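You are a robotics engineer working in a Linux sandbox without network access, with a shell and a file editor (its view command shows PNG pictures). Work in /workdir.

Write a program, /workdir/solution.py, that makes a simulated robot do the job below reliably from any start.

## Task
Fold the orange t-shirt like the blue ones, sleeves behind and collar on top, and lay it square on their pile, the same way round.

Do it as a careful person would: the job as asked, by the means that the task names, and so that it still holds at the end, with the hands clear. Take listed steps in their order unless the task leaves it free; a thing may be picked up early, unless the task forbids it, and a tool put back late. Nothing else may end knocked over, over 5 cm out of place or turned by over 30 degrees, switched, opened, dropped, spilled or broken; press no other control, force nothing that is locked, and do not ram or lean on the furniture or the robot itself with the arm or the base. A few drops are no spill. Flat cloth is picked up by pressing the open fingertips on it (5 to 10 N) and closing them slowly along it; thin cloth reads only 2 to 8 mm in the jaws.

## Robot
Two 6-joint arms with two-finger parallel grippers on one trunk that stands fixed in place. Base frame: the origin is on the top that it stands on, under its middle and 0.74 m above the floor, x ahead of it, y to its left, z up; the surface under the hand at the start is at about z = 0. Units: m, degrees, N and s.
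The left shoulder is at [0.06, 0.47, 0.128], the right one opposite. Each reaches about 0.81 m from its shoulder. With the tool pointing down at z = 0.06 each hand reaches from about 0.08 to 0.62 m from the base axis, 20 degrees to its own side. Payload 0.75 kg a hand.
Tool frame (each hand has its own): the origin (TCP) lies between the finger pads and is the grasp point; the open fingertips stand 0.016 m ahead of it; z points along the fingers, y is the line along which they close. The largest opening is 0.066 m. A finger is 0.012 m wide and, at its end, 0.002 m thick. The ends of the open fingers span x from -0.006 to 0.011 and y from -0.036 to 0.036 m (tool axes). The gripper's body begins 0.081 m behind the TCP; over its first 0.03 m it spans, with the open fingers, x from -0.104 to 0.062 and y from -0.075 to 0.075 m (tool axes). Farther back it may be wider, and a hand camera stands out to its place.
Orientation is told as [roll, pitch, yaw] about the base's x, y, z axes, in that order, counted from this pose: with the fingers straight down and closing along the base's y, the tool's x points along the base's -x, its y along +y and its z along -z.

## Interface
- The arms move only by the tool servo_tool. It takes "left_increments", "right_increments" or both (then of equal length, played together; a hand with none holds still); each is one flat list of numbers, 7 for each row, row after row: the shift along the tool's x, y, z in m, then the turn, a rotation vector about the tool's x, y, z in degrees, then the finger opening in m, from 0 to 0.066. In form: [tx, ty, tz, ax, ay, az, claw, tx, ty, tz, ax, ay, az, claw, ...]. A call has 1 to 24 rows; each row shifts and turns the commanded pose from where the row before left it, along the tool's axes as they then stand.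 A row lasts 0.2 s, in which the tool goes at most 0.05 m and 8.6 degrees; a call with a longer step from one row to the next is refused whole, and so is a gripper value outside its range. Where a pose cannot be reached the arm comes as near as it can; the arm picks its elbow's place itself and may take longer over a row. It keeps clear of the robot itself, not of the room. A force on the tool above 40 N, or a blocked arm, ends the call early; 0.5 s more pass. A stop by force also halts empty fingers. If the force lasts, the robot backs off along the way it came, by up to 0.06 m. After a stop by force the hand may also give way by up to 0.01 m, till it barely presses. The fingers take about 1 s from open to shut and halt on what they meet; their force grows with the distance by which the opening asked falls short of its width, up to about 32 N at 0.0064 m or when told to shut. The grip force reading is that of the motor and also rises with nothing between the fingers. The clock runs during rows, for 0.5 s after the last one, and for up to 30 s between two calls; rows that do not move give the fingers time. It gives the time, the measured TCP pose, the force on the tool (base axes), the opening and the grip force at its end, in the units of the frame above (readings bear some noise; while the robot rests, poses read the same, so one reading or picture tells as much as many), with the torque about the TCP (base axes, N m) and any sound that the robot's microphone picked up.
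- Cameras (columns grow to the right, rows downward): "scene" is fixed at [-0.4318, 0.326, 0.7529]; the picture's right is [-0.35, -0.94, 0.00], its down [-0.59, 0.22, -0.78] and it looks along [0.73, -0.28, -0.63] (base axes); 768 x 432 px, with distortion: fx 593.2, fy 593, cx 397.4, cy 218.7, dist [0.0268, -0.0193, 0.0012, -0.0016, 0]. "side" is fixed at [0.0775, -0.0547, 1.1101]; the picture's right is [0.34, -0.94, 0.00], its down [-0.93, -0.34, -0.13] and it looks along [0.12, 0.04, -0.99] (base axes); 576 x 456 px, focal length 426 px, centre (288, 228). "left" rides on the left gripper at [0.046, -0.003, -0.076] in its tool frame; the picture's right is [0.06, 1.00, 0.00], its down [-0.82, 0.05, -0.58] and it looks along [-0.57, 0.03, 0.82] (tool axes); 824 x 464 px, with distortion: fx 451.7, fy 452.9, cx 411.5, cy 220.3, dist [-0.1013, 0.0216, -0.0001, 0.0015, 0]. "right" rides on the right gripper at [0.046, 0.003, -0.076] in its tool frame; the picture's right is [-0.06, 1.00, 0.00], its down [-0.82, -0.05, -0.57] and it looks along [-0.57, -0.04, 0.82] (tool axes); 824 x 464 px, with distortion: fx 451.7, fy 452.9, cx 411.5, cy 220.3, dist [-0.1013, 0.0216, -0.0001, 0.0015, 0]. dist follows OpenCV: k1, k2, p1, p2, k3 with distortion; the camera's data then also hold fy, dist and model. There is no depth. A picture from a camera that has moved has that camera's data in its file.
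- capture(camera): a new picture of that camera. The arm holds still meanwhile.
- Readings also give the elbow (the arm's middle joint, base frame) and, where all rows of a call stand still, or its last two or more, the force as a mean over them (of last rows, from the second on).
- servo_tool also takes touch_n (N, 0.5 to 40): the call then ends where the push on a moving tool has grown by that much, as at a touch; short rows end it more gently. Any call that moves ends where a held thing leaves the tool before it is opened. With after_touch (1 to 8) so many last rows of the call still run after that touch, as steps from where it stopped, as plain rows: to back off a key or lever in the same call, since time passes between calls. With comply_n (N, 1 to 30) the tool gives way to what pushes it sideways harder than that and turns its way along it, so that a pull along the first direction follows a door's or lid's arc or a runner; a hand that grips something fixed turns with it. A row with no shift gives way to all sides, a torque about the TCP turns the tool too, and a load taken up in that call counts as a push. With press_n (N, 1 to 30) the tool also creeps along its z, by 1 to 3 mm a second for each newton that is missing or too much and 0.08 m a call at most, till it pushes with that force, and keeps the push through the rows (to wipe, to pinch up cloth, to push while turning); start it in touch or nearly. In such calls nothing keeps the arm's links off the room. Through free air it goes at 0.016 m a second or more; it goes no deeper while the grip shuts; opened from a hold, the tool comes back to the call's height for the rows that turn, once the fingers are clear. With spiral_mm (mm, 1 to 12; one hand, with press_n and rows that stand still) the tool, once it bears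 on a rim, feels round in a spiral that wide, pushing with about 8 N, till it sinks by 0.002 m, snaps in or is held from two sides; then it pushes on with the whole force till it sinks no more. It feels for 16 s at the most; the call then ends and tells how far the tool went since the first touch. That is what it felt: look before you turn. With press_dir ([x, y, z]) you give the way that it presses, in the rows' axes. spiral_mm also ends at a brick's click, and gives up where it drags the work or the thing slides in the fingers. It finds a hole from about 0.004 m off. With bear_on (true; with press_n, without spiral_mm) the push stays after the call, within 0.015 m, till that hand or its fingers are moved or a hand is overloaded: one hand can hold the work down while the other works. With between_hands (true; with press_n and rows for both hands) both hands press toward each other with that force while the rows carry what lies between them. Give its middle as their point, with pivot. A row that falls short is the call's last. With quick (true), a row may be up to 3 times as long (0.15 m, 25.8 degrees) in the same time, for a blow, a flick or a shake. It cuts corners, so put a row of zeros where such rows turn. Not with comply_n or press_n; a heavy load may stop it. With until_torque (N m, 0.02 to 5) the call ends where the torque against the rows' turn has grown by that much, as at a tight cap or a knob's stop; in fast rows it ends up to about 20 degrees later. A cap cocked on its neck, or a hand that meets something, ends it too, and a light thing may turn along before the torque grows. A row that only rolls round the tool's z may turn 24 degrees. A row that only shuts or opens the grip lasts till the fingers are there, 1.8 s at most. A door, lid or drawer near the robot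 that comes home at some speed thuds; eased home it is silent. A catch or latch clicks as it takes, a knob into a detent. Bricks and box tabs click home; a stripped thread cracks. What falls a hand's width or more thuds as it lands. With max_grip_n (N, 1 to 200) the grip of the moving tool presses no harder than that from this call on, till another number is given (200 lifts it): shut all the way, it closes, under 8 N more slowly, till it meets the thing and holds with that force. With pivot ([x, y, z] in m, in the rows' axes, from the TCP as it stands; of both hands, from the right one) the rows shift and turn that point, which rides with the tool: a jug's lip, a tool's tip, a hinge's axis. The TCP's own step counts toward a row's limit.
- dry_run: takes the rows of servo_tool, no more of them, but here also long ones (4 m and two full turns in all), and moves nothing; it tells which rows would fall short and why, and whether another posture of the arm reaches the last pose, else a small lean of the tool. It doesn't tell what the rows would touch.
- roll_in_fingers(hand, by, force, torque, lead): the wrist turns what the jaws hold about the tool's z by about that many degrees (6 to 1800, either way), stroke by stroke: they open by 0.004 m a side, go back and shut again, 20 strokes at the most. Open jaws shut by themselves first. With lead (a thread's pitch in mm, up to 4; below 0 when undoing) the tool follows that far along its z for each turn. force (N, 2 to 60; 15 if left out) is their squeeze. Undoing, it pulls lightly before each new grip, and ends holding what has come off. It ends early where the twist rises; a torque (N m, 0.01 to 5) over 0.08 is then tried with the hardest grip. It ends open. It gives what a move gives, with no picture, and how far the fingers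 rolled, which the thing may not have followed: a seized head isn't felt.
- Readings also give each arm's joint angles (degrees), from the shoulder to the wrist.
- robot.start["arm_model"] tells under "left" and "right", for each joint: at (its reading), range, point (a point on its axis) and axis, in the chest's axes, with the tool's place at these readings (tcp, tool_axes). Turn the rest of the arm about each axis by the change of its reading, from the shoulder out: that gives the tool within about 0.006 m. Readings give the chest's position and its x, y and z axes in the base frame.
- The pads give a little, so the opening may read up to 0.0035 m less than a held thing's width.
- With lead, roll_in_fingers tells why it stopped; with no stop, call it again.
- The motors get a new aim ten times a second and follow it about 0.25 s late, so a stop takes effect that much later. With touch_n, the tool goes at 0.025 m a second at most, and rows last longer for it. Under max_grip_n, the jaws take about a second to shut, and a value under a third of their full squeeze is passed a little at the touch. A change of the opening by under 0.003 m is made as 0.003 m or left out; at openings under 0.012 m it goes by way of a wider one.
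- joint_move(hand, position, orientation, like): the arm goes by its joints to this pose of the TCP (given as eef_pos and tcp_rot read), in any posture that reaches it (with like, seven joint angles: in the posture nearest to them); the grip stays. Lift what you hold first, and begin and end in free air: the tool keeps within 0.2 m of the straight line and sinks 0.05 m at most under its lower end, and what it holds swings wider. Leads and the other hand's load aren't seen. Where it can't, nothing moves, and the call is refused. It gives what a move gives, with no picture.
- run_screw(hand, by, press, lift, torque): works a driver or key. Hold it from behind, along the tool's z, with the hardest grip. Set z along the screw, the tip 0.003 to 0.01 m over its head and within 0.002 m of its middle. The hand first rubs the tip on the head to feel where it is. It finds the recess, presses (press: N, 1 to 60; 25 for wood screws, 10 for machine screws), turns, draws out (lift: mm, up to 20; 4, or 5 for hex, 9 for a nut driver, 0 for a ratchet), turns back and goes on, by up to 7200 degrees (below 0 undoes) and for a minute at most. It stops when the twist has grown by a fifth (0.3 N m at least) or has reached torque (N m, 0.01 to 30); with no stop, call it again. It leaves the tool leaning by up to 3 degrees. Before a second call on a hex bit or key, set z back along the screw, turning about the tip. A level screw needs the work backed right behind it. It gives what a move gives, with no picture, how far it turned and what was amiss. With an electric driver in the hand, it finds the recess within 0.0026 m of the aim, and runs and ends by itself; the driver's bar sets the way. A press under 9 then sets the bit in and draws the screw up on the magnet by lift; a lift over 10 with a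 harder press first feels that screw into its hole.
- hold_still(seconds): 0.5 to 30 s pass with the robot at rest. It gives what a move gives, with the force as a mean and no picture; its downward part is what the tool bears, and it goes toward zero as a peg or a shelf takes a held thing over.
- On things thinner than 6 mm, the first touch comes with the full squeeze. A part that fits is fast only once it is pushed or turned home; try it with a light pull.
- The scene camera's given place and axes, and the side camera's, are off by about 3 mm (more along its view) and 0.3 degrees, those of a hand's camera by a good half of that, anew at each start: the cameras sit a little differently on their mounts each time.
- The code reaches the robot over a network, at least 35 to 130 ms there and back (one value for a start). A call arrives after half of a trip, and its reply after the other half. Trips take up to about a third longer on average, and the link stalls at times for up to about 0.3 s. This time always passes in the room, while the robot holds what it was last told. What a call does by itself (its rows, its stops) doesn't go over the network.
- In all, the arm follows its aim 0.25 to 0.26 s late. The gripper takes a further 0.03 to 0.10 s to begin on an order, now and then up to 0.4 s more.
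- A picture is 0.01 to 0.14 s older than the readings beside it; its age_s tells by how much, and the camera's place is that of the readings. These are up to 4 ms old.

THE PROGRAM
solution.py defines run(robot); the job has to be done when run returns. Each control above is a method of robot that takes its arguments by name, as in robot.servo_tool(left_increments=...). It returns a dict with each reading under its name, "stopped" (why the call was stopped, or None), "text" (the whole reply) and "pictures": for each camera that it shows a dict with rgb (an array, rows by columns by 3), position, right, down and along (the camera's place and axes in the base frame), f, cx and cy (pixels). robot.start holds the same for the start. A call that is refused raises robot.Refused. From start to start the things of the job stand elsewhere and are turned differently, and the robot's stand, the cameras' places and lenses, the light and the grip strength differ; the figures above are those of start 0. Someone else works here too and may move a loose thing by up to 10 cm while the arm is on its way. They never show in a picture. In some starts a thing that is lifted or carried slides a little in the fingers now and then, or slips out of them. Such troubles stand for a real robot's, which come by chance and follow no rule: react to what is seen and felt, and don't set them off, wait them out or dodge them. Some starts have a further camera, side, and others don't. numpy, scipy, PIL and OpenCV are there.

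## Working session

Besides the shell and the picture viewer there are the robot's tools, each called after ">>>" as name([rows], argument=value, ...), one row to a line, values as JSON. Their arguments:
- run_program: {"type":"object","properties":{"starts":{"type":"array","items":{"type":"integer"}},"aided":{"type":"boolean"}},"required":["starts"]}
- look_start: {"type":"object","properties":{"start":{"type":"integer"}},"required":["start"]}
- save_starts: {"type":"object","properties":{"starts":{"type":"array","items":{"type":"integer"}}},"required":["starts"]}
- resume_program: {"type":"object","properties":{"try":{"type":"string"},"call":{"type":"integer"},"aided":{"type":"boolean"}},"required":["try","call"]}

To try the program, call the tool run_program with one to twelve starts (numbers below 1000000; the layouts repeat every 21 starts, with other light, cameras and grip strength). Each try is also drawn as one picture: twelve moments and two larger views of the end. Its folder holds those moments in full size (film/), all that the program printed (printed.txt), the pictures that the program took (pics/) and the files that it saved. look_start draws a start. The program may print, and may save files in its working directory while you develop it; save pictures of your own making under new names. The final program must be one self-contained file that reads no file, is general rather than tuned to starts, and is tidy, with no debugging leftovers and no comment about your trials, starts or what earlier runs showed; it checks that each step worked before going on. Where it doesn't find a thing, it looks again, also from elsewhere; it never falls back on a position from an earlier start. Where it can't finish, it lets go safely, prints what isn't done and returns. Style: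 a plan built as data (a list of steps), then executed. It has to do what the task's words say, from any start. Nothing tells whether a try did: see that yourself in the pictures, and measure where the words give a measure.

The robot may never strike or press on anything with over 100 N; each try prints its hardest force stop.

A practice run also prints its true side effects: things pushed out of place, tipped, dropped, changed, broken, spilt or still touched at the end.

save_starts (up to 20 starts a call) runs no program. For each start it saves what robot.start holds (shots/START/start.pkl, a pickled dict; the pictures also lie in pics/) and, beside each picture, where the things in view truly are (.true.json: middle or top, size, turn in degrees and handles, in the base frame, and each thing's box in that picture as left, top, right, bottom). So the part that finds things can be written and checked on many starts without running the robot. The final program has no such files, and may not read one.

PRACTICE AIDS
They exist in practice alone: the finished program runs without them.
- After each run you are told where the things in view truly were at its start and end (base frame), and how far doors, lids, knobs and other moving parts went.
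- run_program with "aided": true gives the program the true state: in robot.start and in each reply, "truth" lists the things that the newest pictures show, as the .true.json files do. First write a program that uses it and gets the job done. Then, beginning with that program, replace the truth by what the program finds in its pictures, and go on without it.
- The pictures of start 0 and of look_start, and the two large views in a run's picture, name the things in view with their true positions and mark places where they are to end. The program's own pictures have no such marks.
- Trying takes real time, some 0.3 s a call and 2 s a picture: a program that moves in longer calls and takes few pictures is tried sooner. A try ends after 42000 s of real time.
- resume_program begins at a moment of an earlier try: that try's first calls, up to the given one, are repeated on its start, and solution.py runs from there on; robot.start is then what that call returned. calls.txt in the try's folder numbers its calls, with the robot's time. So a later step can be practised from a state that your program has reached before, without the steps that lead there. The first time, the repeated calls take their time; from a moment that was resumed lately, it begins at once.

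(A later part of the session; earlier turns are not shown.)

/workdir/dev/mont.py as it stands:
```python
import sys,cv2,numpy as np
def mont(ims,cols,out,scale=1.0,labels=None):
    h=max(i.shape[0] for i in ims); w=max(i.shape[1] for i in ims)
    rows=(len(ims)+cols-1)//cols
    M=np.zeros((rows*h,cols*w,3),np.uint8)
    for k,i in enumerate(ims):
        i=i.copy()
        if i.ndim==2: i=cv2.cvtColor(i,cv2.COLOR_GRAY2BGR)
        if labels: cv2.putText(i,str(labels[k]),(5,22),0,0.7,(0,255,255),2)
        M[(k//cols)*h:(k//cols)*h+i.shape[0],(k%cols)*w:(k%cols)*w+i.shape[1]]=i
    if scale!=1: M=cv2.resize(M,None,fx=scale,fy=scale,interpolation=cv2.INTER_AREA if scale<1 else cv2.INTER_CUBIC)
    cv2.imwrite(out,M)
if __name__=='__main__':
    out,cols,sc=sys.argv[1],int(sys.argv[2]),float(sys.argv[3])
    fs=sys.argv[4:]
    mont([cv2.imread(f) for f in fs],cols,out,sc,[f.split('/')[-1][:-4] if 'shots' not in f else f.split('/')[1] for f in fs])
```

View /workdir/view/a.png

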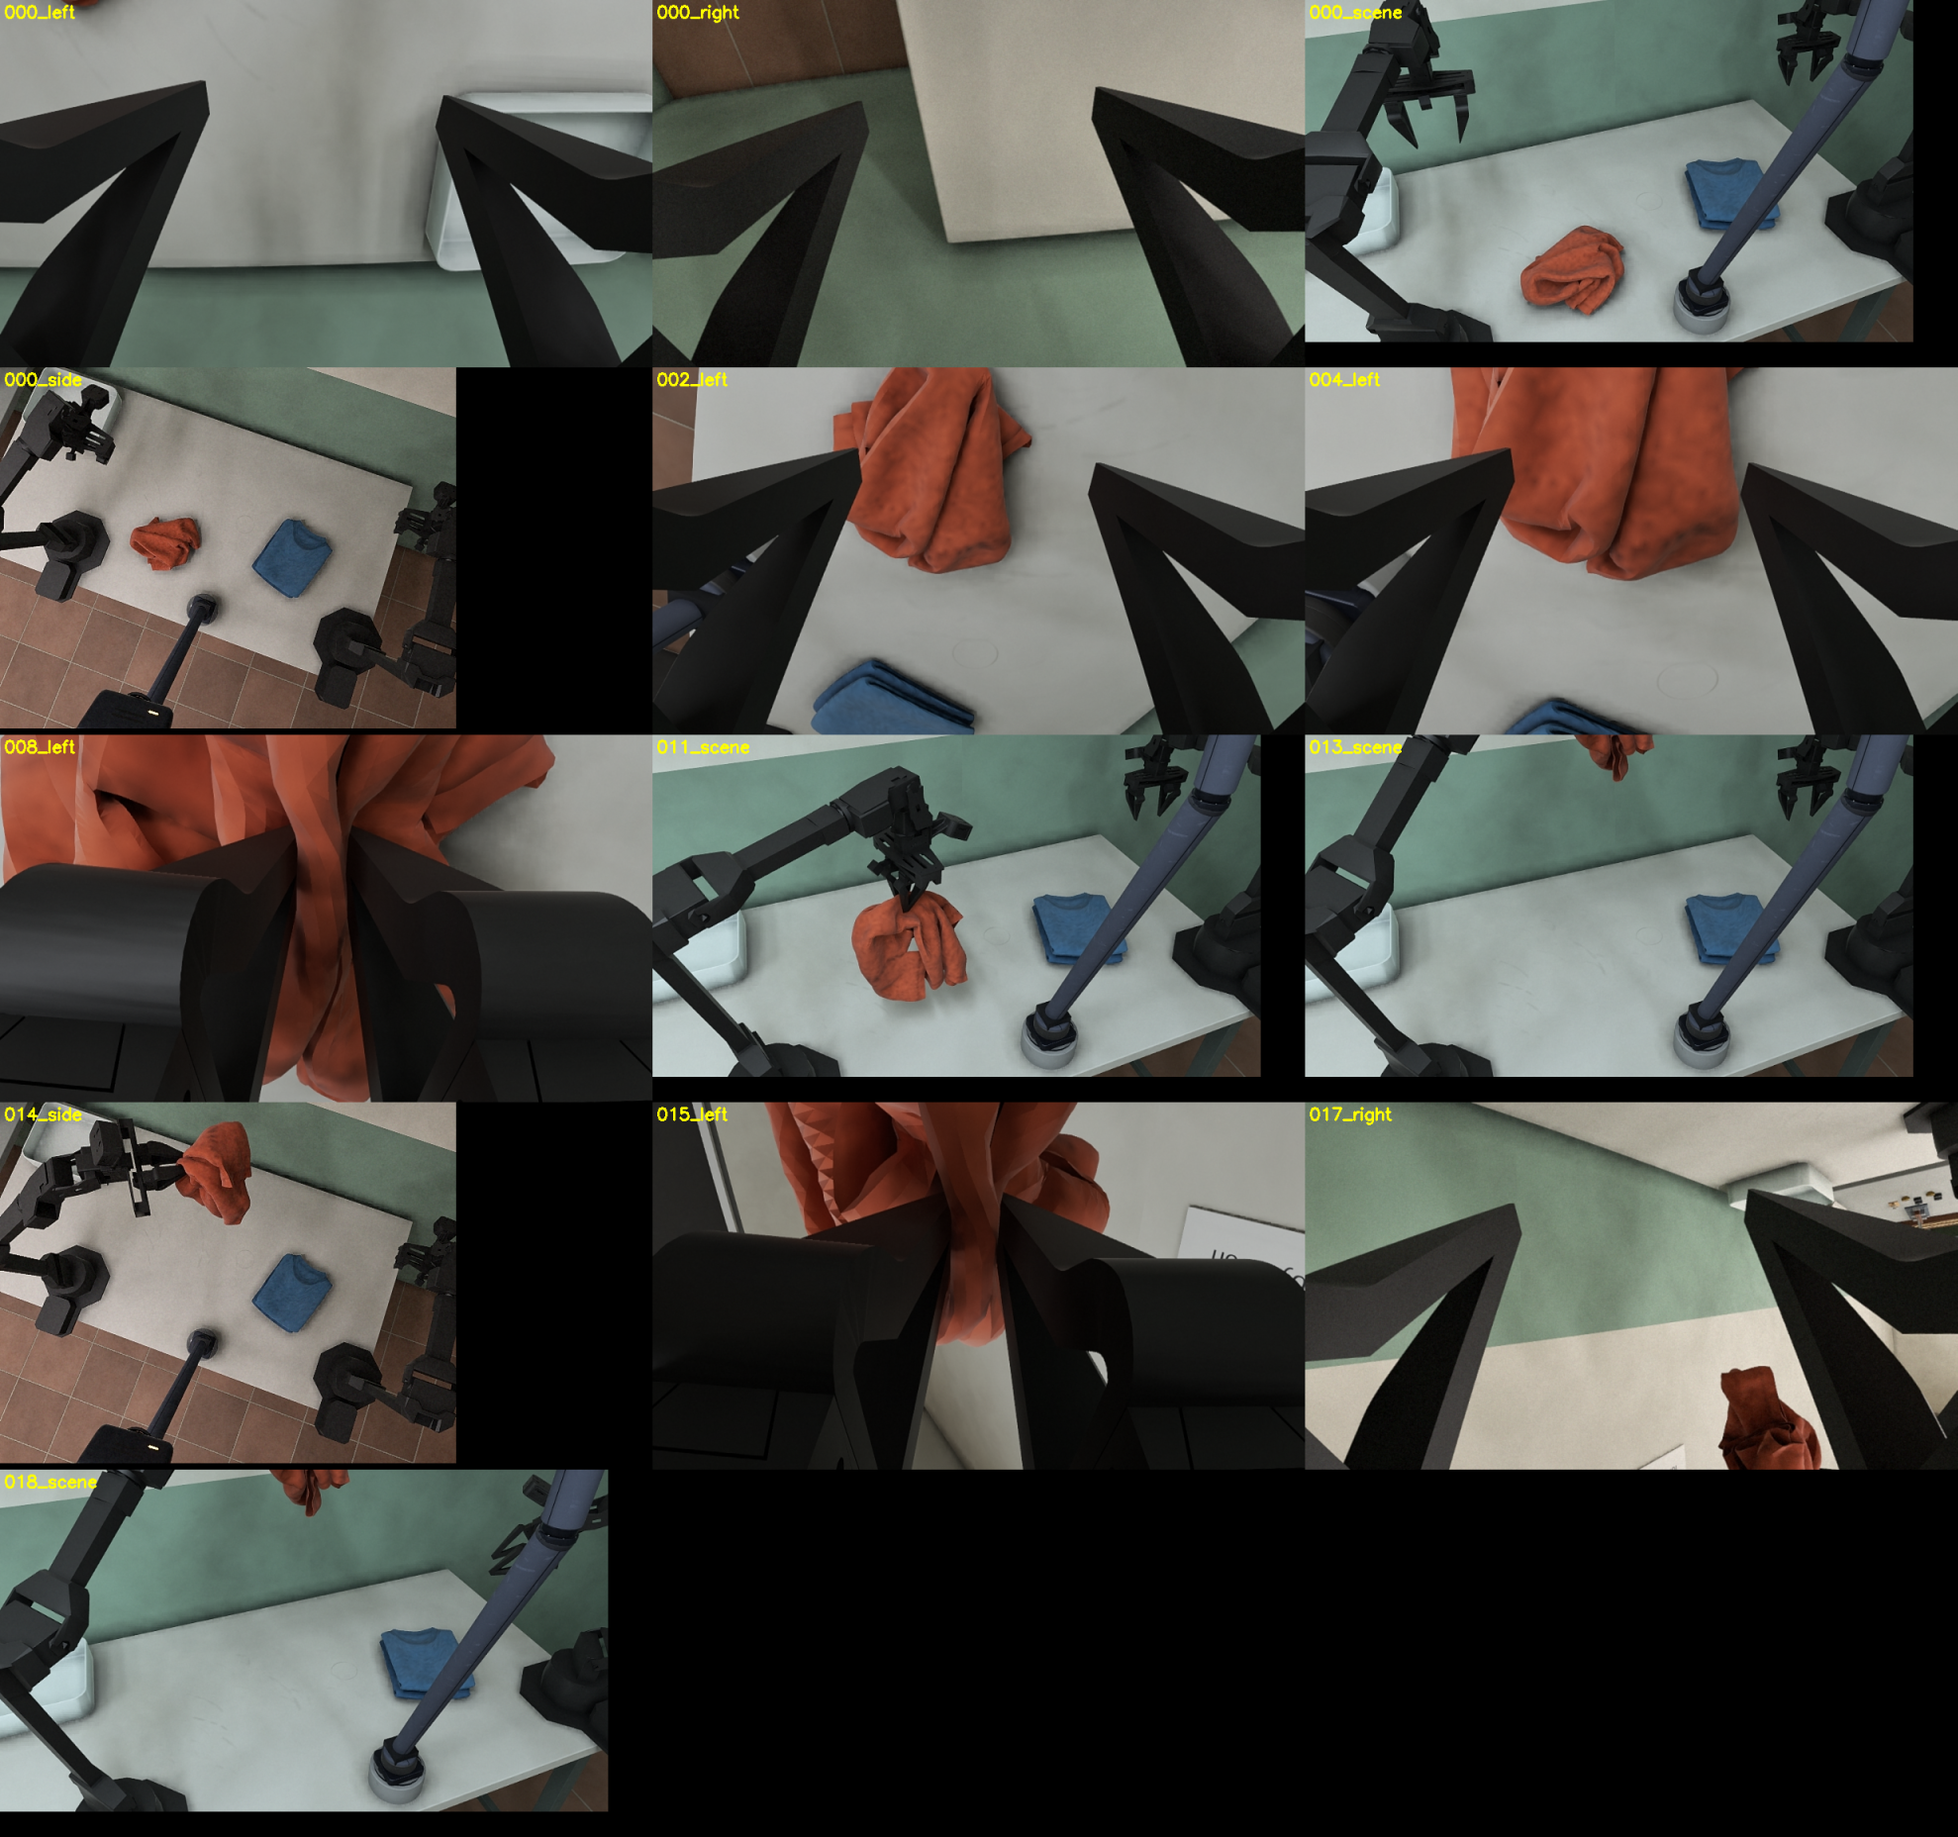

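```bash
cd /workdir; which gcc g++ cc clang tcc rustc; python3 -c "import numba" ; python3 -c "import torch"; python3 -c "import sklearn"; python3 -c "import matplotlib"; pip list 2>/dev/null | head -30
cat > dev/lib1.py <<'E'
import os, time, pickle
import numpy as np, cv2
from scipy.spatial.transform import Rotation as Rot
np.set_printoptions(precision=3,suppress=True,linewidth=200)
R0=np.diag([-1.,1,-1])
SH={'left':np.array([.06,.47,.128]),'right':np.array([.06,-.47,.128])}
UP,FORE,HAND=np.hypot(.3,.0596),.3,.2
def rpy2R(r): return Rot.from_euler('xyz',r,degrees=True).as_matrix()@R0
def azim(h,p): return np.arctan2(p[1]-SH[h][1],p[0]-SH[h][0])
def axes(h,v):
    return (Rot.from_euler('z',azim(h,v))*Rot.from_euler('YXZ',[-v[3],v[4],v[5]],degrees=True)).as_matrix()@R0
def angles(h,p,R):
    a=(Rot.from_euler('z',-azim(h,p))*Rot.from_matrix(R@R0)).as_euler('YXZ',degrees=True)
    return np.array([-a[0],a[1],a[2]])
def ik(h,v):
    R=axes(h,v); w=np.array(v[:3])-HAND*R[:,2]-SH[h]
    az=np.arctan2(w[1],w[0]); r=np.hypot(w[0],w[1]); d=np.hypot(r,w[2])
    if d>UP+FORE-1e-4: return None
    a=np.arctan2(w[2],r)+np.arccos((UP**2+d*d-FORE**2)/(2*UP*d))
    e=np.array([UP*np.cos(a),UP*np.sin(a)]); f=np.arctan2(w[2]-e[1],r-e[0])
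    q2=np.degrees(np.arctan2(.3,.0596)-a); q4=90-np.degrees(f)-q2
    fz=np.array([np.cos(f)*np.cos(az),np.cos(f)*np.sin(az),np.sin(f)])
    lat=np.array([-np.sin(az),np.cos(az),0]); dn=np.cross(lat,fz)
    z=R[:,2]; q6=np.degrees(np.arccos(np.clip(z@fz,-1,1))); q5=np.degrees(np.arctan2(z@lat,z@dn))
    if abs(q5)>90: q6=-q6; q5=q5-180*np.sign(q5)
    return np.array([np.degrees(az),q2,q4,q5,q6,d])
def min_tilt(h,p,reach=.585):
    for t in range(0,125,2):
        q=ik(h,[*p,t,0,0])
        if q is not None and q[5]<reach and q[4]<118: return t
    return None
class Bot:
    def __init__(s,robot):
        s.r=robot; s.last=robot.start; s.cmd={}; s.truth=None; s.t0=time.time()
        for h in SH: s.cmd[h]=s.pose(h)
        s.note(robot.start)
    def note(s,r):
        for o in r.get('truth',[]) or []:
            if 'orange' in o['name']: s.truth=o
            if 'blue' in o['name'] and o['centre'][2]>.02: s.pile=o
    def pose(s,h):
        p=np.array(s.last[h+'_eef_pos'])
        return np.r_[p,angles(h,p,rpy2R(s.last[h+'_tcp_rot'])),min(.066,s.last[h+'_opening'])]
    def show(s,tag='',hands=SH):
        L=s.last
        print('%s t=%.1f real=%.0f'%(tag,L['time'],time.time()-s.t0),L['stopped'] or '')
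        for h in hands:
            v=s.pose(h)
            print('   ',h,v[:3],'err mm',np.round((v-s.cmd[h])[:3]*1000,1),np.round((v-s.cmd[h])[3:6],1),'F',L[h+'_wrist_force'],'op',L[h+'_opening'],L[h+'_gripper_force'],flush=True)
    def tr(s):
        o=s.truth; print('    truth hem',o['own_corners'][:2],'slv',o['own_corners'][2:],'neck',o['neck'],'open',o['lies_open'],'top',o['top_z'],flush=True)
    def play(s,tracks,**kw):
        n=max(len(t) for t in tracks.values()); rows={}
        for h,t in tracks.items():
            t=list(t)+[t[-1]]*(n-len(t)); a=s.cmd[h]; rows[h]=[]
            for b in t:
                Ra,Rb=axes(h,a),axes(h,b)
                rows[h].append([*(Ra.T@(b[:3]-a[:3])),*Rot.from_matrix(Ra.T@Rb).as_rotvec(degrees=True),np.clip(b[6],0,.066)]); a=b
            s.cmd[h]=np.array(a)
        for k in range(0,n,24):
            s.last=s.r.servo_tool(**{h+'_increments':[float(x) for r in rows[h][k:k+24] for x in r] for h in rows},**kw)
            s.note(s.last)
            if s.last['stopped']:
                print('STOPPED',s.last['stopped'])
                for h in rows: s.cmd[h]=np.r_[s.pose(h)[:6],s.cmd[h][6]]
                break
        return s.last
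    def track(s,ways,speed=.048,turn=8.3,ease=True,start=None):
        """ways: hand -> list of poses (equal length)"""
        P={h:np.array([(start or s.cmd)[h]]+[np.array(w,float) for w in ws]) for h,ws in ways.items()}
        m=len(next(iter(P.values())))-1; u=np.linspace(0,m,m*30+1)
        D={h:np.stack([np.interp(u,np.arange(m+1),p[:,i]) for i in range(7)],1) for h,p in P.items()}
        cost=np.zeros(len(u)-1)
        for h,d in D.items():
            R=Rot.from_matrix([axes(h,v) for v in d])
            cost=np.max([cost,np.linalg.norm(np.diff(d[:,:3],axis=0),axis=1)/speed,np.degrees((R[:-1].inv()*R[1:]).magnitude())/turn,np.abs(np.diff(d[:,6]))/.022],0)
        c=np.r_[0,np.cumsum(cost+1e-9)]; 
        if ease and c[-1]>2:
            n=int(np.ceil(c[-1]+1.0)); w=np.ones(n); w[0]=w[-1]=.5
        else: n=max(1,int(np.ceil(c[-1]))); w=np.ones(n)
        at=np.cumsum(w)/w.sum()*c[-1]
        return {h:np.stack([np.interp(at,c,d[:,i]) for i in range(7)],1) for h,d in D.items()}
    def move(s,ways,speed=.048,turn=8.3,wait=0,**kw):
        t=s.track(ways,speed,turn)
        t={h:list(v)+[v[-1]]*wait for h,v in t.items()}
        return s.play(t,**kw)
    def cap(s,c):
        r=s.r.capture(camera=c); s.note(r); return r['pictures'][c]
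    def pinch(s,goals,w=.045,force=7,hover=.07):
        """goals: hand -> (x,y,z,tilt,lean,spin) of the surface point"""
        above={};near={}
        for h,g in goals.items():
            g=np.array(g,float); z=axes(h,g)[:,2]
            near[h]=np.r_[g[:3]-z*.016+[0,0,.006],g[3:6],w]; above[h]=near[h]+[0,0,hover,0,0,0,0]
        s.move({h:[above[h],near[h]] for h in goals}); s.show('near',goals)
        s.play({h:[s.cmd[h]]*5+[np.r_[s.cmd[h][:6],x] for x in np.linspace(w,0,6)[1:]] for h in goals},press_n=force); s.show('pinched',goals)
        print(s.last['text'] if not hasattr(s,'shown') else '',end=''); s.shown=1
        for h in goals: s.cmd[h]=np.r_[s.pose(h)[:6],0]
E
cat dev/lib1.py > solution.py; cat >> solution.py <<'E'
def V(p,t,s=0,o=0,l=0): return np.array([*p,t,l,s,o],float)
def hang_lay(b):
    c=b.cmd['left']
    b.move({'left':[c+[0,0,.05,0,0,0,0]]}); b.show('lift',['left'])
    b.move({'left':[V([.22,.24,.3],30,c[5]/2),V([.24,.22,.70],80)]},wait=2); b.show('hang',['left'])
    pic=b.cap('right'); b.cap('scene'); b.tr()
    low=min(p[2] for p in b.truth['own_corners']); L=.70-low+.01
    A=np.array([.24,.22]); B=np.array([.52,-.12]); d=(B-A)/np.linalg.norm(B-A)
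    b.move({'left':[V([*(A-d*.05),L],70),V([*(A+d*.14),L*.62],66),V([*B,.09],54)]}); b.show('laid',['left'])
    b.move({'left':[V([*B,.09],54,o=.05),V([*(B+[-.02,0]),.17],64,o=.05),V([.3,.42,.35],20,o=.045)]}); b.show('free',['left'])
    b.cap('side'); b.tr()
def run(robot):
    b=Bot(robot); b.tr()
    c=np.array(b.truth['centre']); s=np.array(b.truth['own_corners'][2]); 
    d=s-c; d[2]=0; d/=np.linalg.norm(d); s=s+d*.005
    b.move({'left':[V([s[0],s[1],.15],0,0,.045)],'right':[V([.2,-.38,.22],60,0,.066,0)]})
    b.cap('left')
    b.pinch({'left':[s[0],s[1],.003,0,0,0]}); b.cap('left')
    hang_lay(b)
    pts=np.array(b.truth['own_corners']); s=pts[np.argmax(pts@np.array([-.28,.34,0]))]
    s=s+np.array([.28,-.34,0])/.44*.02
    b.move({'left':[V([s[0],s[1],.15],0,0,.045)]}); b.cap('left')
    b.pinch({'left':[s[0],s[1],.003,0,0,0]},hover=.02); b.cap('left')
    hang_lay(b)
E
```

```text
which: no gcc in (/usr/local/sbin:/usr/local/bin:/usr/sbin:/usr/bin:/sbin:/bin)
which: no g++ in (/usr/local/sbin:/usr/local/bin:/usr/sbin:/usr/bin:/sbin:/bin)
which: no cc in (/usr/local/sbin:/usr/local/bin:/usr/sbin:/usr/bin:/sbin:/bin)
which: no clang in (/usr/local/sbin:/usr/local/bin:/usr/sbin:/usr/bin:/sbin:/bin)
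which: no tcc in (/usr/local/sbin:/usr/local/bin:/usr/sbin:/usr/bin:/sbin:/bin)
which: no rustc in (/usr/local/sbin:/usr/local/bin:/usr/sbin:/usr/bin:/sbin:/bin)
Traceback (most recent call last):
  File "<string>", line 1, in <module>
    import numba
ModuleNotFoundError: No module named 'numba'
Traceback (most recent call last):
  File "<string>", line 1, in <module>
    import torch
ModuleNotFoundError: No module named 'torch'
Traceback (most recent call last):
  File "<string>", line 1, in <module>
    import sklearn
ModuleNotFoundError: No module named 'sklearn'
Traceback (most recent call last):
  File "<string>", line 1, in <module>
    import matplotlib
ModuleNotFoundError: No module named 'matplotlib'
```

>>> run_program(starts=[0,5,9], aided=true)

```text
start 0: the program ran to its end; ended at 43 s after 24 calls; force stops 0; side effects: none; picture: runs/004_start0/film.png
truly, at the start (base frame, m): orange t-shirt middle [0.158, 0.187, 0.028], its own corners (two of the hem, then the upper outer ends) [[0.125, 0.147, 0.002], [0.131, 0.208, 0.002], [0.089, 0.219, 0.01], [0.189, 0.125, 0.001]], the middle of its top edge [0.211, 0.22, 0.016], 20% lying open; folded blue t-shirt middle [0.259, -0.218, 0.031], turned -107.0 degrees; folded blue t-shirt middle [0.258, -0.214, 0.01], turned -109.0 degrees; shallow washing basket middle [0.48, 0.65, 0.03], turned -90.0 degrees
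truly, at the end (base frame, m): orange t-shirt middle [0.423, 0.019, 0.015], its own corners (two of the hem, then the upper outer ends) [[0.332, 0.185, 0.002], [0.486, 0.051, 0.001], [0.411, -0.083, 0.002], [0.29, 0.16, 0.007]], the middle of its top edge [0.392, 0.005, 0.008], 35% lying open; folded blue t-shirt middle [0.259, -0.218, 0.031], turned -107.0 degrees; folded blue t-shirt middle [0.258, -0.214, 0.01], turned -109.0 degrees
, 0.0, 139.1, -1.1, 44.1, 0.4]
left_elbow: [0.0638, 0.431, 0.431]
right_eef_pos: [0.2003, -0.3804, 0.2195]
right_tcp_rot: [-1.0, -60.4, 33.7]
right_wrist_force: [-0.5, 0.1, 2.8]
right_mean force: [-0.01, 0.05, 3.9]
right_wrist_torque: [-0.02, 0.22, -0.01]
right_opening: 0.066
right_gripper_force: 0.1
right_joint angles: [32.4, -83.4, 0.0, 154.6, 0.2, 48.5, -0.8]
right_elbow: [-0.1858, -0.626, 0.2219]
left joints allow a turn about the tool's z of: [170.0, -170.0]
chest position: [-0.0001, -0.0001, 0.128]
chest axes: [[1.0, 0.0, 0.0], [0.0, 1.0, 0.0001], [0.0, -0.0001, 1.0]]lift t=9.4 real=60 
    left [0.088 0.228 0.058] err mm [-1.   9.1 -9.9] [-1.8  0.   0.1] F [2.1, 2.0, -6.4] op 0.0036 20.9
hang t=13.3 real=83 
    left [0.243 0.218 0.674] err mm [  3.5  -2.2 -25.5] [-3.6 -0.4 -0.3] F [-2.2, 2.2, -9.4] op 0.0036 20.5
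    truth hem [[0.302, 0.242, 0.289], [0.338, 0.161, 0.426]] slv [[0.223, 0.167, 0.563], [0.268, 0.269, 0.295]] neck [0.242, 0.164, 0.475] open 0.11 top 0.672
laid t=18.2 real=116 
    left [ 0.499 -0.097  0.035] err mm [-20.6  23.  -54.9] [-4.1  0.  -0.2] F [-11.5, 15.0, 3.3] op 0.0036 20.3
free t=27.5 real=172 
    left [0.292 0.431 0.325] err mm [ -8.   10.8 -24.9] [-3.1  0.7 -2.9] F [-0.9, -1.6, -6.8] op 0.0444 0.1
    truth hem [[0.332, 0.185, 0.002], [0.486, 0.051, 0.001]] slv [[0.411, -0.083, 0.002], [0.29, 0.16, 0.007]] neck [0.392, 0.005, 0.008] open 0.35 top 0.041
near t=31.6 real=176 
    left [0.287 0.169 0.013] err mm [-15.3  24.5 -11.7] [-2.4  0.3  0. ] F [-3.6, 5.2, 35.3] op 0.044 0.1
pinched t=35.0 real=182 
    left [0.295 0.174 0.013] err mm [ -7.2  30.  -11.5] [-2.5  0.9 -0.9] F [2.3, 6.0, 9.2] op 0.0 25.0
lift t=36.1 real=185 
    left [0.283 0.173 0.049] err mm [-12.   -1.9 -14.9] [-2.4 -0.6  0.7] F [-1.3, 0.6, -6.4] op 0.0 24.5
hang t=39.8 real=187 
    left [0.238 0.217 0.68 ] err mm [ -1.5  -3.2 -20.2] [-2.3 -0.6  0.1] F [-3.1, 1.6, -7.7] op 0.0 24.7
    truth hem [[0.332, 0.185, 0.002], [0.486, 0.051, 0.001]] slv [[0.411, -0.083, 0.002], [0.29, 0.16, 0.007]] neck [0.392, 0.005, 0.008] open 0.35 top 0.041
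laid t=40.9 real=189 
    left [0.238 0.216 0.68 ] err mm [-282.   336.4  590.2] [23.7 -0.8  0.4] F [-1.1, -2.3, 2.8] op 0.0 24.9
free t=42.7 real=190 
    left [0.236 0.218 0.682] err mm [ -64.3 -201.6  332.4] [58.1 -0.6  0.5] F [-0.3, -3.3, 0.9] op 0.05 0.0
    truth hem [[0.332, 0.185, 0.002], [0.486, 0.051, 0.001]] slv [[0.411, -0.083, 0.002], [0.29, 0.16, 0.007]] neck [0.392, 0.005, 0.008] open 0.35 top 0.041

start 5: the program ran to its end; ended at 53 s after 24 calls; force stops 0; side effects: none; picture: runs/004_start5/film.png
truly, at the start (base frame, m): orange t-shirt middle [0.237, 0.173, 0.028], its own corners (two of the hem, then the upper outer ends) [[0.193, 0.146, 0.002], [0.218, 0.202, 0.002], [0.182, 0.226, 0.01], [0.246, 0.104, 0.001]], the middle of its top edge [0.298, 0.187, 0.016], 20% lying open; folded blue t-shirt middle [0.24, -0.265, 0.031], turned -90.0 degrees; folded blue t-shirt middle [0.239, -0.263, 0.01], turned -92.0 degrees; shallow washing basket middle [0.48, 0.65, 0.03], turned -90.0 degrees
truly, at the end (base frame, m): orange t-shirt middle [0.356, 0.061, 0.011], its own corners (two of the hem, then the upper outer ends) [[0.295, 0.111, 0.016], [0.295, 0.207, 0.002], [0.187, 0.182, 0.01], [0.529, -0.108, 0.012]], the middle of its top edge [0.411, 0.067, 0.026], 42% lying open; folded blue t-shirt middle [0.24, -0.265, 0.031], turned -90.0 degrees; folded blue t-shirt middle [0.239, -0.263, 0.01], turned -92.0 degrees; shallow washing basket middle [0.48, 0.65, 0.03], turned -90.0 degrees
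.4]
left_elbow: [0.0851, 0.4211, 0.4291]
right_eef_pos: [0.1996, -0.3804, 0.2192]
right_tcp_rot: [-1.2, -60.4, 34.0]
right_wrist_force: [1.3, -0.7, 2.5]
right_mean force: [1.79, 0.57, 3.58]
right_wrist_torque: [-0.05, 0.01, -0.07]
right_opening: 0.0659
right_gripper_force: 0.0
right_joint angles: [30.8, -83.6, 0.0, 154.7, 2.1, 48.5, -3.0]
right_elbow: [-0.1902, -0.6189, 0.2209]
left joints allow a turn about the tool's z of: [170.0, -170.0]
chest position: [0.0001, 0.0001, 0.1279]
chest axes: [[1.0, 0.0, 0.0001], [0.0, 1.0, 0.0001], [-0.0001, -0.0001, 1.0]]lift t=13.6 real=108 
    left [0.181 0.234 0.06 ] err mm [-4.3  6.6 -9.6] [-2.2 -0.1  0.4] F [1.3, -0.1, -5.7] op 0.0042 33.1
hang t=17.2 real=138 
    left [0.242 0.213 0.674] err mm [  1.6  -7.2 -25.7] [-3.6  0.1 -0.1] F [-0.9, 1.3, -5.4] op 0.0038 32.6
    truth hem [[0.225, 0.207, 0.452], [0.248, 0.181, 0.649]] slv [[0.247, 0.195, 0.674], [0.277, 0.222, 0.31]] neck [0.261, 0.148, 0.498] open 0.09 top 0.724
laid t=22.2 real=188 
    left [ 0.497 -0.099  0.037] err mm [-22.5  21.2 -53. ] [-4.3  0.  -0.3] F [-12.4, 16.7, 2.8] op 0.0038 33.4
free t=31.4 real=256 
    left [0.291 0.429 0.328] err mm [ -9.    8.6 -22.1] [-3.   0.9 -2.5] F [-1.4, -1.6, -7.7] op 0.0442 0.1
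    truth hem [[0.369, 0.034, 0.036], [0.514, -0.095, 0.026]] slv [[0.534, -0.124, 0.038], [0.386, 0.156, 0.001]] neck [0.411, -0.022, 0.014] open 0.28 top 0.052
near t=35.2 real=264 
    left [0.386 0.157 0.018] err mm [-13.   16.5  -7.2] [-0.6  0.6 -0.8] F [1.7, -1.9, 27.8] op 0.0442 0.1
pinched t=38.8 real=297 
    left [0.38  0.159 0.018] err mm [-18.7  18.4  -7. ] [-2.1  0.4 -0.5] F [1.6, -3.6, 10.7] op 0.0026 30.5
lift t=39.8 real=307 
    left [0.376 0.166 0.047] err mm [ -4.2   6.8 -20.9] [-2.7  0.1 -0.1] F [-1.8, 1.4, -5.6] op 0.0026 30.7
hang t=43.6 real=334 
    left [0.245 0.216 0.673] err mm [  4.8  -4.4 -26.5] [-3.8 -0.2  0.1] F [-2.5, 1.0, -7.8] op 0.0026 30.5
    truth hem [[0.204, 0.24, 0.36], [0.322, 0.17, 0.198]] slv [[0.2, 0.235, 0.234], [0.252, 0.2, 0.682]] neck [0.28, 0.217, 0.459] open 0.15 top 0.694
laid t=48.3 real=369 
    left [ 0.502 -0.092  0.032] err mm [-18.4  28.  -57.7] [-4.7 -0.1 -0.2] F [-14.2, 15.2, 0.7] op 0.0026 30.4
free t=53.2 real=380 
    left [0.293 0.432 0.326] err mm [ -7.   11.8 -24. ] [-3.5  0.9 -3. ] F [-0.9, -0.8, -6.2] op 0.0467 0.0
    truth hem [[0.295, 0.111, 0.016], [0.295, 0.207, 0.002]] slv [[0.187, 0.182, 0.01], [0.529, -0.108, 0.012]] neck [0.411, 0.067, 0.026] open 0.42 top 0.034

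start 9: the program ran to its end; ended at 49 s after 24 calls; force stops 1, the hardest at 40 N; side effects: none; picture: runs/004_start9/film.png
truly, at the start (base frame, m): orange t-shirt middle [0.23, 0.156, 0.028], its own corners (two of the hem, then the upper outer ends) [[0.181, 0.14, 0.002], [0.218, 0.189, 0.002], [0.187, 0.22, 0.01], [0.224, 0.088, 0.001]], the middle of its top edge [0.292, 0.158, 0.016], 20% lying open; folded blue t-shirt middle [0.192, -0.201, 0.031], turned -108.0 degrees; folded blue t-shirt middle [0.19, -0.196, 0.01], turned -111.0 degrees; shallow washing basket middle [0.48, 0.65, 0.03], turned -90.0 degrees
truly, at the end (base frame, m): orange t-shirt middle [0.408, 0.063, 0.012], its own corners (two of the hem, then the upper outer ends) [[0.289, 0.047, 0.017], [0.376, 0.25, 0.002], [0.269, 0.2, 0.014], [0.548, -0.123, 0.024]], the middle of its top edge [0.342, -0.018, 0.015], 43% lying open; folded blue t-shirt middle [0.192, -0.201, 0.031], turned -108.0 degrees; folded blue t-shirt middle [0.19, -0.196, 0.01], turned -111.0 degrees; shallow washing basket middle [0.48, 0.65, 0.03], turned -90.0 degrees
0, 154.6, 0.3, 48.5, -1.3]
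right_elbow: [-0.1871, -0.6242, 0.223]
left joints allow a turn about the tool's z of: [170.0, -170.0]
chest position: [-0.0002, -0.0001, 0.128]
chest axes: [[1.0, 0.0, 0.0001], [0.0, 1.0, 0.0001], [-0.0001, -0.0001, 1.0]]lift t=13.5 real=89 
    left [0.186 0.23  0.058] err mm [ -3.1   4.9 -10.5] [-1.7  0.   0.3] F [0.4, 0.9, -5.4] op 0.0028 15.0
hang t=17.2 real=114 
    left [0.243 0.216 0.676] err mm [  3.   -4.3 -24.3] [-3.3 -0.4 -0.2] F [-2.6, 2.7, -6.7] op 0.0028 14.5
    truth hem [[0.291, 0.276, 0.312], [0.322, 0.123, 0.471]] slv [[0.26, 0.204, 0.672], [0.243, 0.242, 0.305]] neck [0.241, 0.115, 0.509] open 0.11 top 0.704
laid t=22.1 real=148 
    left [ 0.496 -0.1    0.037] err mm [-23.5  20.  -52.8] [-3.9 -0.3 -0.2] F [-10.6, 13.9, 2.8] op 0.0025 14.6
free t=26.7 real=168 
    left [0.292 0.429 0.327] err mm [ -8.3   9.4 -23.3] [-3.5  0.5 -2.6] F [0.2, -0.7, -5.8] op 0.0465 0.0
    truth hem [[0.399, 0.231, 0.009], [0.419, -0.028, 0.002]] slv [[0.477, -0.173, 0.017], [0.286, 0.138, 0.001]] neck [0.389, -0.049, 0.001] open 0.41 top 0.042
STOPPED stopped in row 4 (left hand): the force on the tool passed its limit at 40 N (the readings are from after the stop); the commanded pose is now the measured one
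near t=30.9 real=176 stopped in row 4 (left hand): the force on the tool passed its limit at 40 N (the readings are from after the stop); the commanded pose is now the measured one
    left [0.282 0.146 0.016] err mm [0. 0. 0.] [0. 0. 0.] F [-0.8, 1.9, 2.1] op 0.0465 0.1
pinched t=34.8 real=201 
    left [0.275 0.139 0.016] err mm [-7.1 -6.8 -0.1] [ 0.6 -0.6  0.7] F [-3.7, -1.4, 10.1] op 0.0025 33.0
lift t=35.9 real=210 
    left [0.28  0.147 0.052] err mm [  4.4   8.1 -14.4] [-1.6  0.7 -0.7] F [0.6, -1.2, -4.6] op 0.0025 33.1
hang t=39.5 real=236 
    left [0.24  0.222 0.681] err mm [  0.2   1.8 -18.6] [-2.   0.5 -0.8] F [-0.8, 1.4, -5.4] op 0.0025 33.2
    truth hem [[0.23, 0.263, 0.381], [0.323, 0.256, 0.226]] slv [[0.243, 0.182, 0.238], [0.259, 0.212, 0.684]] neck [0.186, 0.205, 0.467] open 0.13 top 0.694
laid t=44.1 real=269 
    left [ 0.517 -0.096  0.052] err mm [ -3.1  24.1 -38.1] [-2.8  0.1 -0.8] F [-12.3, 15.2, 1.4] op 0.0025 32.7
free t=48.9 real=296 
    left [0.296 0.43  0.331] err mm [ -4.2  10.3 -18.7] [-1.6  0.3 -2.1] F [0.0, -0.9, -4.5] op 0.0444 0.1
    truth hem [[0.289, 0.047, 0.017], [0.376, 0.25, 0.002]] slv [[0.269, 0.2, 0.014], [0.548, -0.123, 0.024]] neck [0.342, -0.018, 0.015] open 0.43 top 0.039
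```

```bash
cd /workdir; for s in 0 5 9; do grep -E "t=|err mm" runs/004_start$s/printed.txt | head -8| cut -c1-200; done; ls runs/004_start5/pics/*.png;  python3 dev/mont.py view/a.png 4 0.6 $(ls runs/004_start5/pics/*.png | grep -v /000) $(ls runs/004_start9/pics/*.png | grep -v /000)
```

```text
near t=4.9 real=13 
    left [0.087 0.22  0.026] err mm [ 3.  -1.5  1. ] [ 0.   0.6 -0.6] F [1.4, -2.6, 4.6] op 0.045 0.1
pinched t=8.2 real=50 
    left [0.089 0.219 0.018] err mm [ 4.2 -2.5 -6.9] [ 0.7  0.8 -0.9] F [0.8, 2.6, 12.5] op 0.0036 21.0
chest axes: [[1.0, 0.0, 0.0], [0.0, 1.0, 0.0001], [0.0, -0.0001, 1.0]]lift t=9.4 real=60 
    left [0.088 0.228 0.058] err mm [-1.   9.1 -9.9] [-1.8  0.   0.1] F [2.1, 2.0, -6.4] op 0.0036 20.9
hang t=13.3 real=83 
    left [0.243 0.218 0.674] err mm [  3.5  -2.2 -25.5] [-3.6 -0.4 -0.3] F [-2.2, 2.2, -9.4] op 0.0036 20.5
near t=4.0 real=9 
    left [0.182 0.229 0.028] err mm [ 4.  -0.6  2.7] [ 0.4  0.9 -0.7] F [0.1, -1.8, 4.4] op 0.0448 0.0
pinched t=12.1 real=93 
    left [0.185 0.228 0.02 ] err mm [ 7.1 -1.7 -5.2] [ 1.1  0.8 -1. ] F [-0.1, -1.1, 9.3] op 0.0077 6.0
chest axes: [[1.0, 0.0, 0.0001], [0.0, 1.0, 0.0001], [-0.0001, -0.0001, 1.0]]lift t=13.6 real=108 
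    left [0.181 0.234 0.06 ] err mm [-4.3  6.6 -9.6] [-2.2 -0.1  0.4] F [1.3, -0.1, -5.7] op 0.0042 33.1
hang t=17.2 real=138 
    left [0.242 0.213 0.674] err mm [  1.6  -7.2 -25.7] [-3.6  0.1 -0.1] F [-0.9, 1.3, -5.4] op 0.0038 32.6
near t=4.2 real=9 
    left [0.186 0.225 0.027] err mm [1.8 0.9 2.4] [ 0.3  0.7 -0.3] F [0.1, -1.5, 3.5] op 0.0446 0.1
pinched t=12.4 real=80 
    left [0.189 0.225 0.018] err mm [ 4.9  0.7 -6.9] [ 0.6  1.  -0.9] F [1.2, -1.2, 11.5] op 0.003 15.6
chest axes: [[1.0, 0.0, 0.0001], [0.0, 1.0, 0.0001], [-0.0001, -0.0001, 1.0]]lift t=13.5 real=89 
    left [0.186 0.23  0.058] err mm [ -3.1   4.9 -10.5] [-1.7  0.   0.3] F [0.4, 0.9, -5.4] op 0.0028 15.0
hang t=17.2 real=114 
    left [0.243 0.216 0.676] err mm [  3.   -4.3 -24.3] [-3.3 -0.4 -0.2] F [-2.6, 2.7, -6.7] op 0.0028 14.5
runs/004_start5/pics/000_left.png
runs/004_start5/pics/000_right.png
runs/004_start5/pics/000_scene.png
runs/004_start5/pics/000_side.png
runs/004_start5/pics/002_left.png
runs/004_start5/pics/006_left.png
runs/004_start5/pics/010_right.png
runs/004_start5/pics/011_scene.png
runs/004_start5/pics/015_side.png
runs/004_start5/pics/017_left.png
runs/004_start5/pics/021_left.png
runs/004_start5/pics/024_right.png
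runs/004_start5/pics/025_scene.png
runs/004_start5/pics/029_side.png
```

View /workdir/view/a.png

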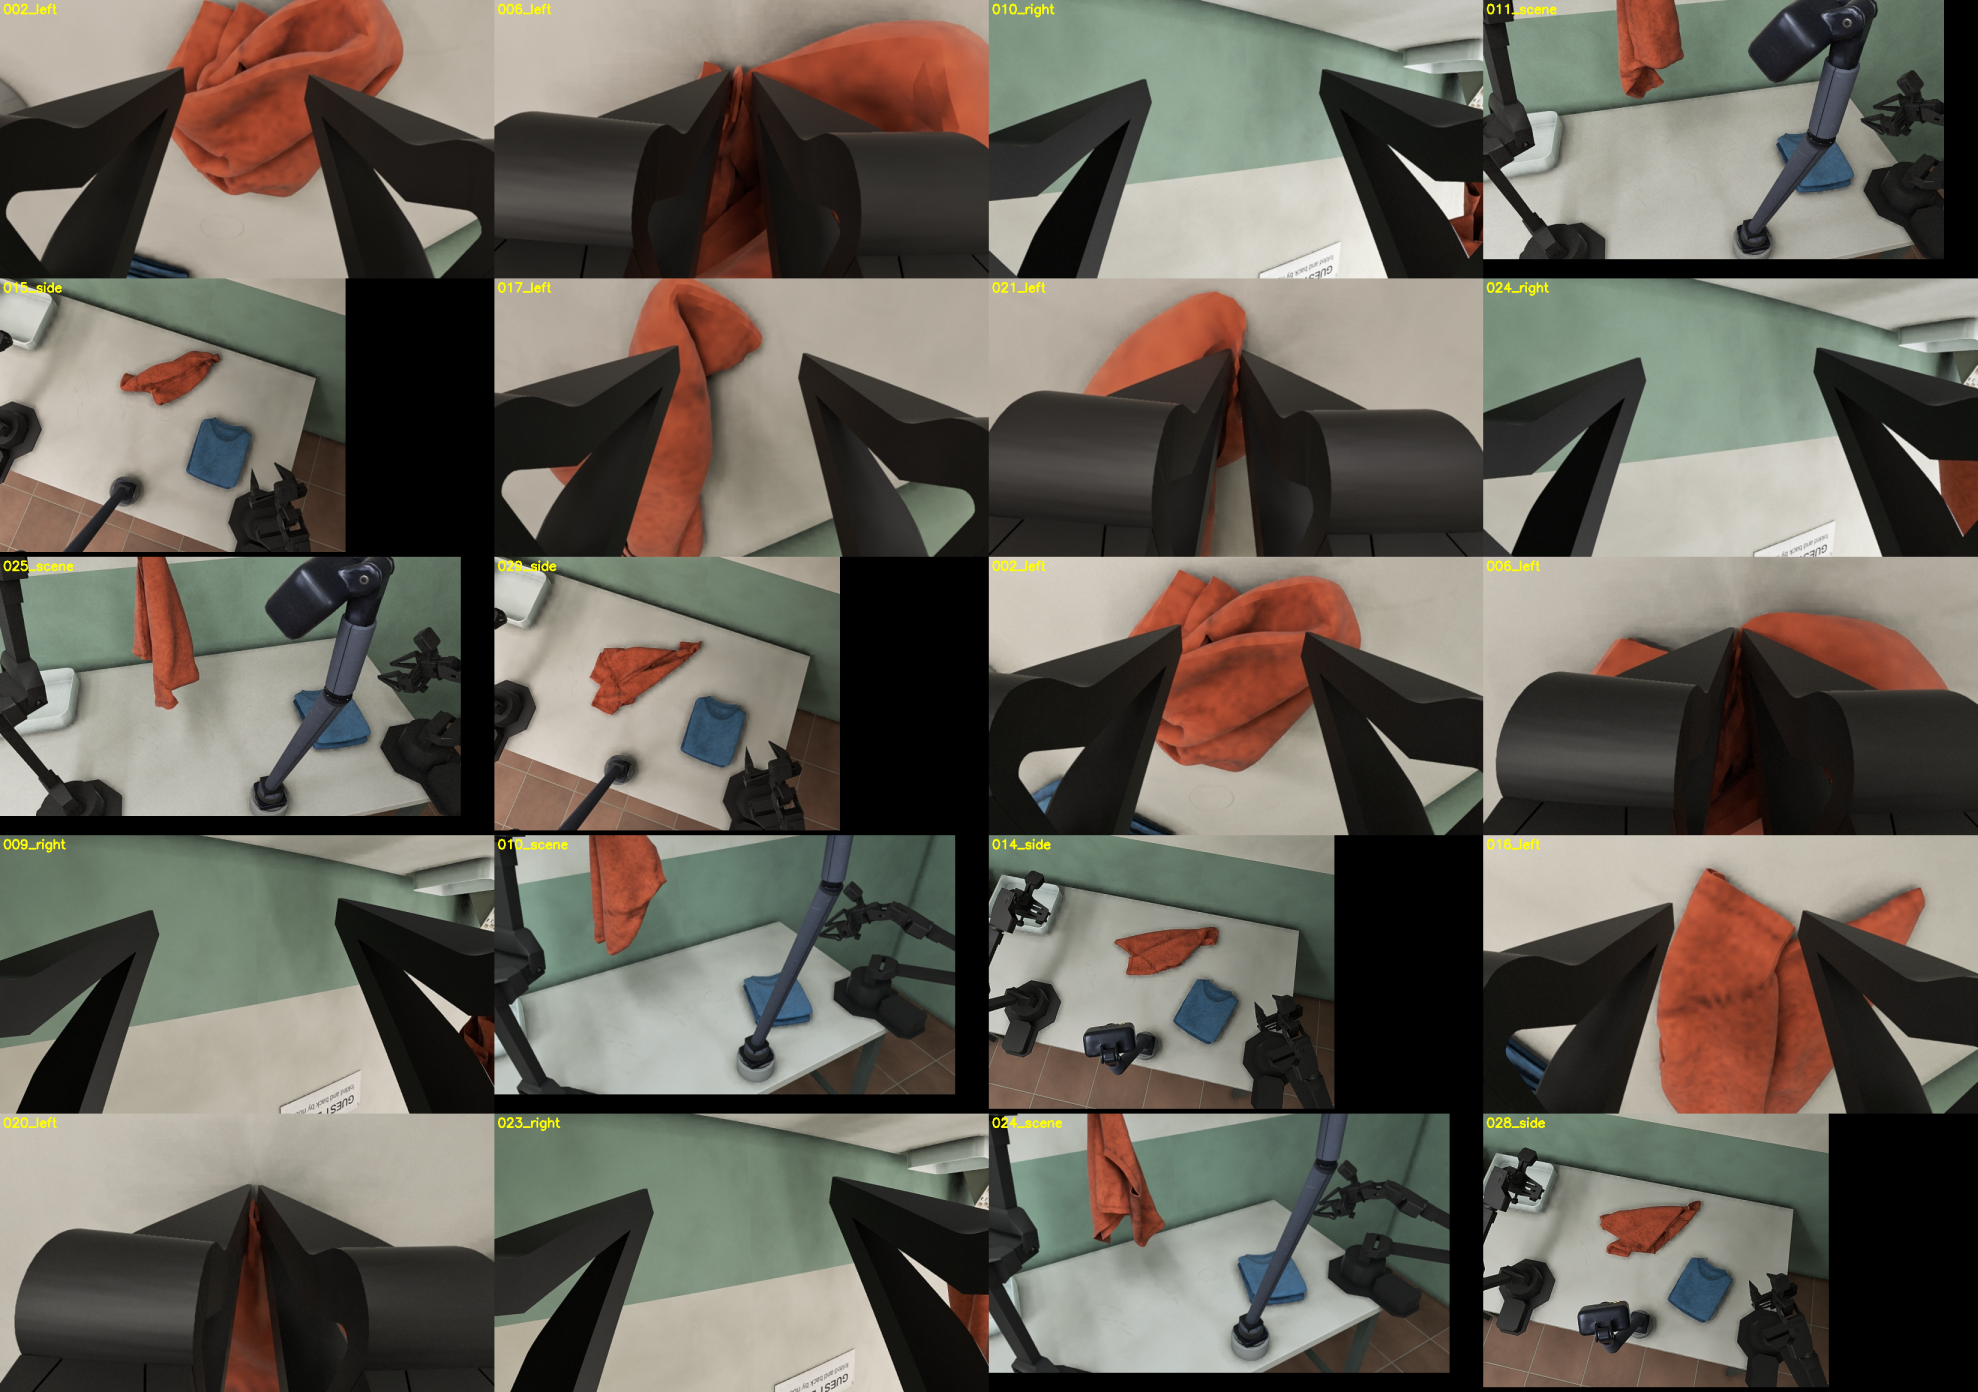

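```bash
cd /workdir; sed -n 1,32p runs/004_start5/printed.txt | cut -c1-400; cat runs/004_start0/calls.txt; ls -la runs/004_start0
```

```text
    truth hem [[0.193, 0.146, 0.002], [0.218, 0.202, 0.002]] slv [[0.182, 0.226, 0.01], [0.246, 0.104, 0.001]] neck [0.298, 0.187, 0.016] open 0.2 top 0.071
near t=4.0 real=9 
    left [0.182 0.229 0.028] err mm [ 4.  -0.6  2.7] [ 0.4  0.9 -0.7] F [0.1, -1.8, 4.4] op 0.0448 0.0
pinched t=12.1 real=93 
    left [0.185 0.228 0.02 ] err mm [ 7.1 -1.7 -5.2] [ 1.1  0.8 -1. ] F [-0.1, -1.1, 9.3] op 0.0077 6.0
time: 12.1
left_eef_pos: [0.1855, 0.2278, 0.0198]
left_tcp_rot: [0.8, -1.1, -63.6]
left_wrist_force: [-0.1, -1.1, 9.3]
left_mean force: [0.5, -1.04, 9.83]
left_wrist_torque: [-0.1, -0.2, 0.02]
left_opening: 0.0077
left_gripper_force: 6.0
left_joint angles: [63.2, -1.0, 0.0, 135.3, -1.2, 44.7, 0.4]
left_elbow: [0.0851, 0.4211, 0.4291]
right_eef_pos: [0.1996, -0.3804, 0.2192]
right_tcp_rot: [-1.2, -60.4, 34.0]
right_wrist_force: [1.3, -0.7, 2.5]
right_mean force: [1.79, 0.57, 3.58]
right_wrist_torque: [-0.05, 0.01, -0.07]
right_opening: 0.0659
right_gripper_force: 0.0
right_joint angles: [30.8, -83.6, 0.0, 154.7, 2.1, 48.5, -3.0]
right_elbow: [-0.1902, -0.6189, 0.2209]
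left joints allow a turn about the tool's z of: [170.0, -170.0]
chest position: [0.0001, 0.0001, 0.1279]
chest axes: [[1.0, 0.0, 0.0001], [0.0, 1.0, 0.0001], [-0.0001, -0.0001, 1.0]]lift t=13.6 real=108 
    left [0.181 0.234 0.06 ] err mm [-4.3  6.6 -9.6] [-2.2 -0.1  0.4] F [1.3, -0.1, -5.7] op 0.0042 33.1
hang t=17.2 real=138 
    left [0.242 0.213 0.674] err mm [  1.6  -7.2 -25.7] [-3.6  0.1 -0.1] F [-0.9, 1.3, -5.4] op 0.0038 32.6
    truth hem [[0.225, 0.207, 0.452], [0.248, 0.181, 0.649]] slv [[0.247, 0.195, 0.674], [0.277, 0.222, 0.31]] neck [0.261, 0.148, 0.498] open 0.09 top 0.724
laid t=22.2 real=188 
1 3.3 s servo_tool
2 3.4 s capture
3 4.9 s servo_tool
4 8.2 s servo_tool
5 8.3 s capture
6 9.4 s servo_tool
7 13.3 s servo_tool
8 13.4 s capture
9 13.6 s capture
10 18.2 s servo_tool
11 27.5 s servo_tool
12 27.6 s capture
13 30.0 s servo_tool
14 30.1 s capture
15 31.6 s servo_tool
16 35.0 s servo_tool
17 35.1 s capture
18 36.1 s servo_tool
19 39.8 s servo_tool
20 39.9 s capture
21 40.0 s capture
22 40.9 s servo_tool
23 42.7 s servo_tool
24 42.8 s capture
total 940
drwxr-xr-x 4 agent agent   4096 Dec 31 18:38 .
drwxr-xr-x 6 agent agent   4096 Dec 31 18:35 ..
-rw-r--r-- 1 agent agent    459 Jan  1  1970 calls.txt
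drwxr-xr-x 2 agent agent   4096 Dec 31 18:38 film
-rw-r--r-- 1 agent agent 929561 Jan  1  1970 film.png
drwxr-xr-x 2 agent agent   4096 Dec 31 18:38 pics
-rw-r--r-- 1 agent agent   3173 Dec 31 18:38 printed.txt
-rw-r--r-- 1 agent agent   6741 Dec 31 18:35 solution.py
```

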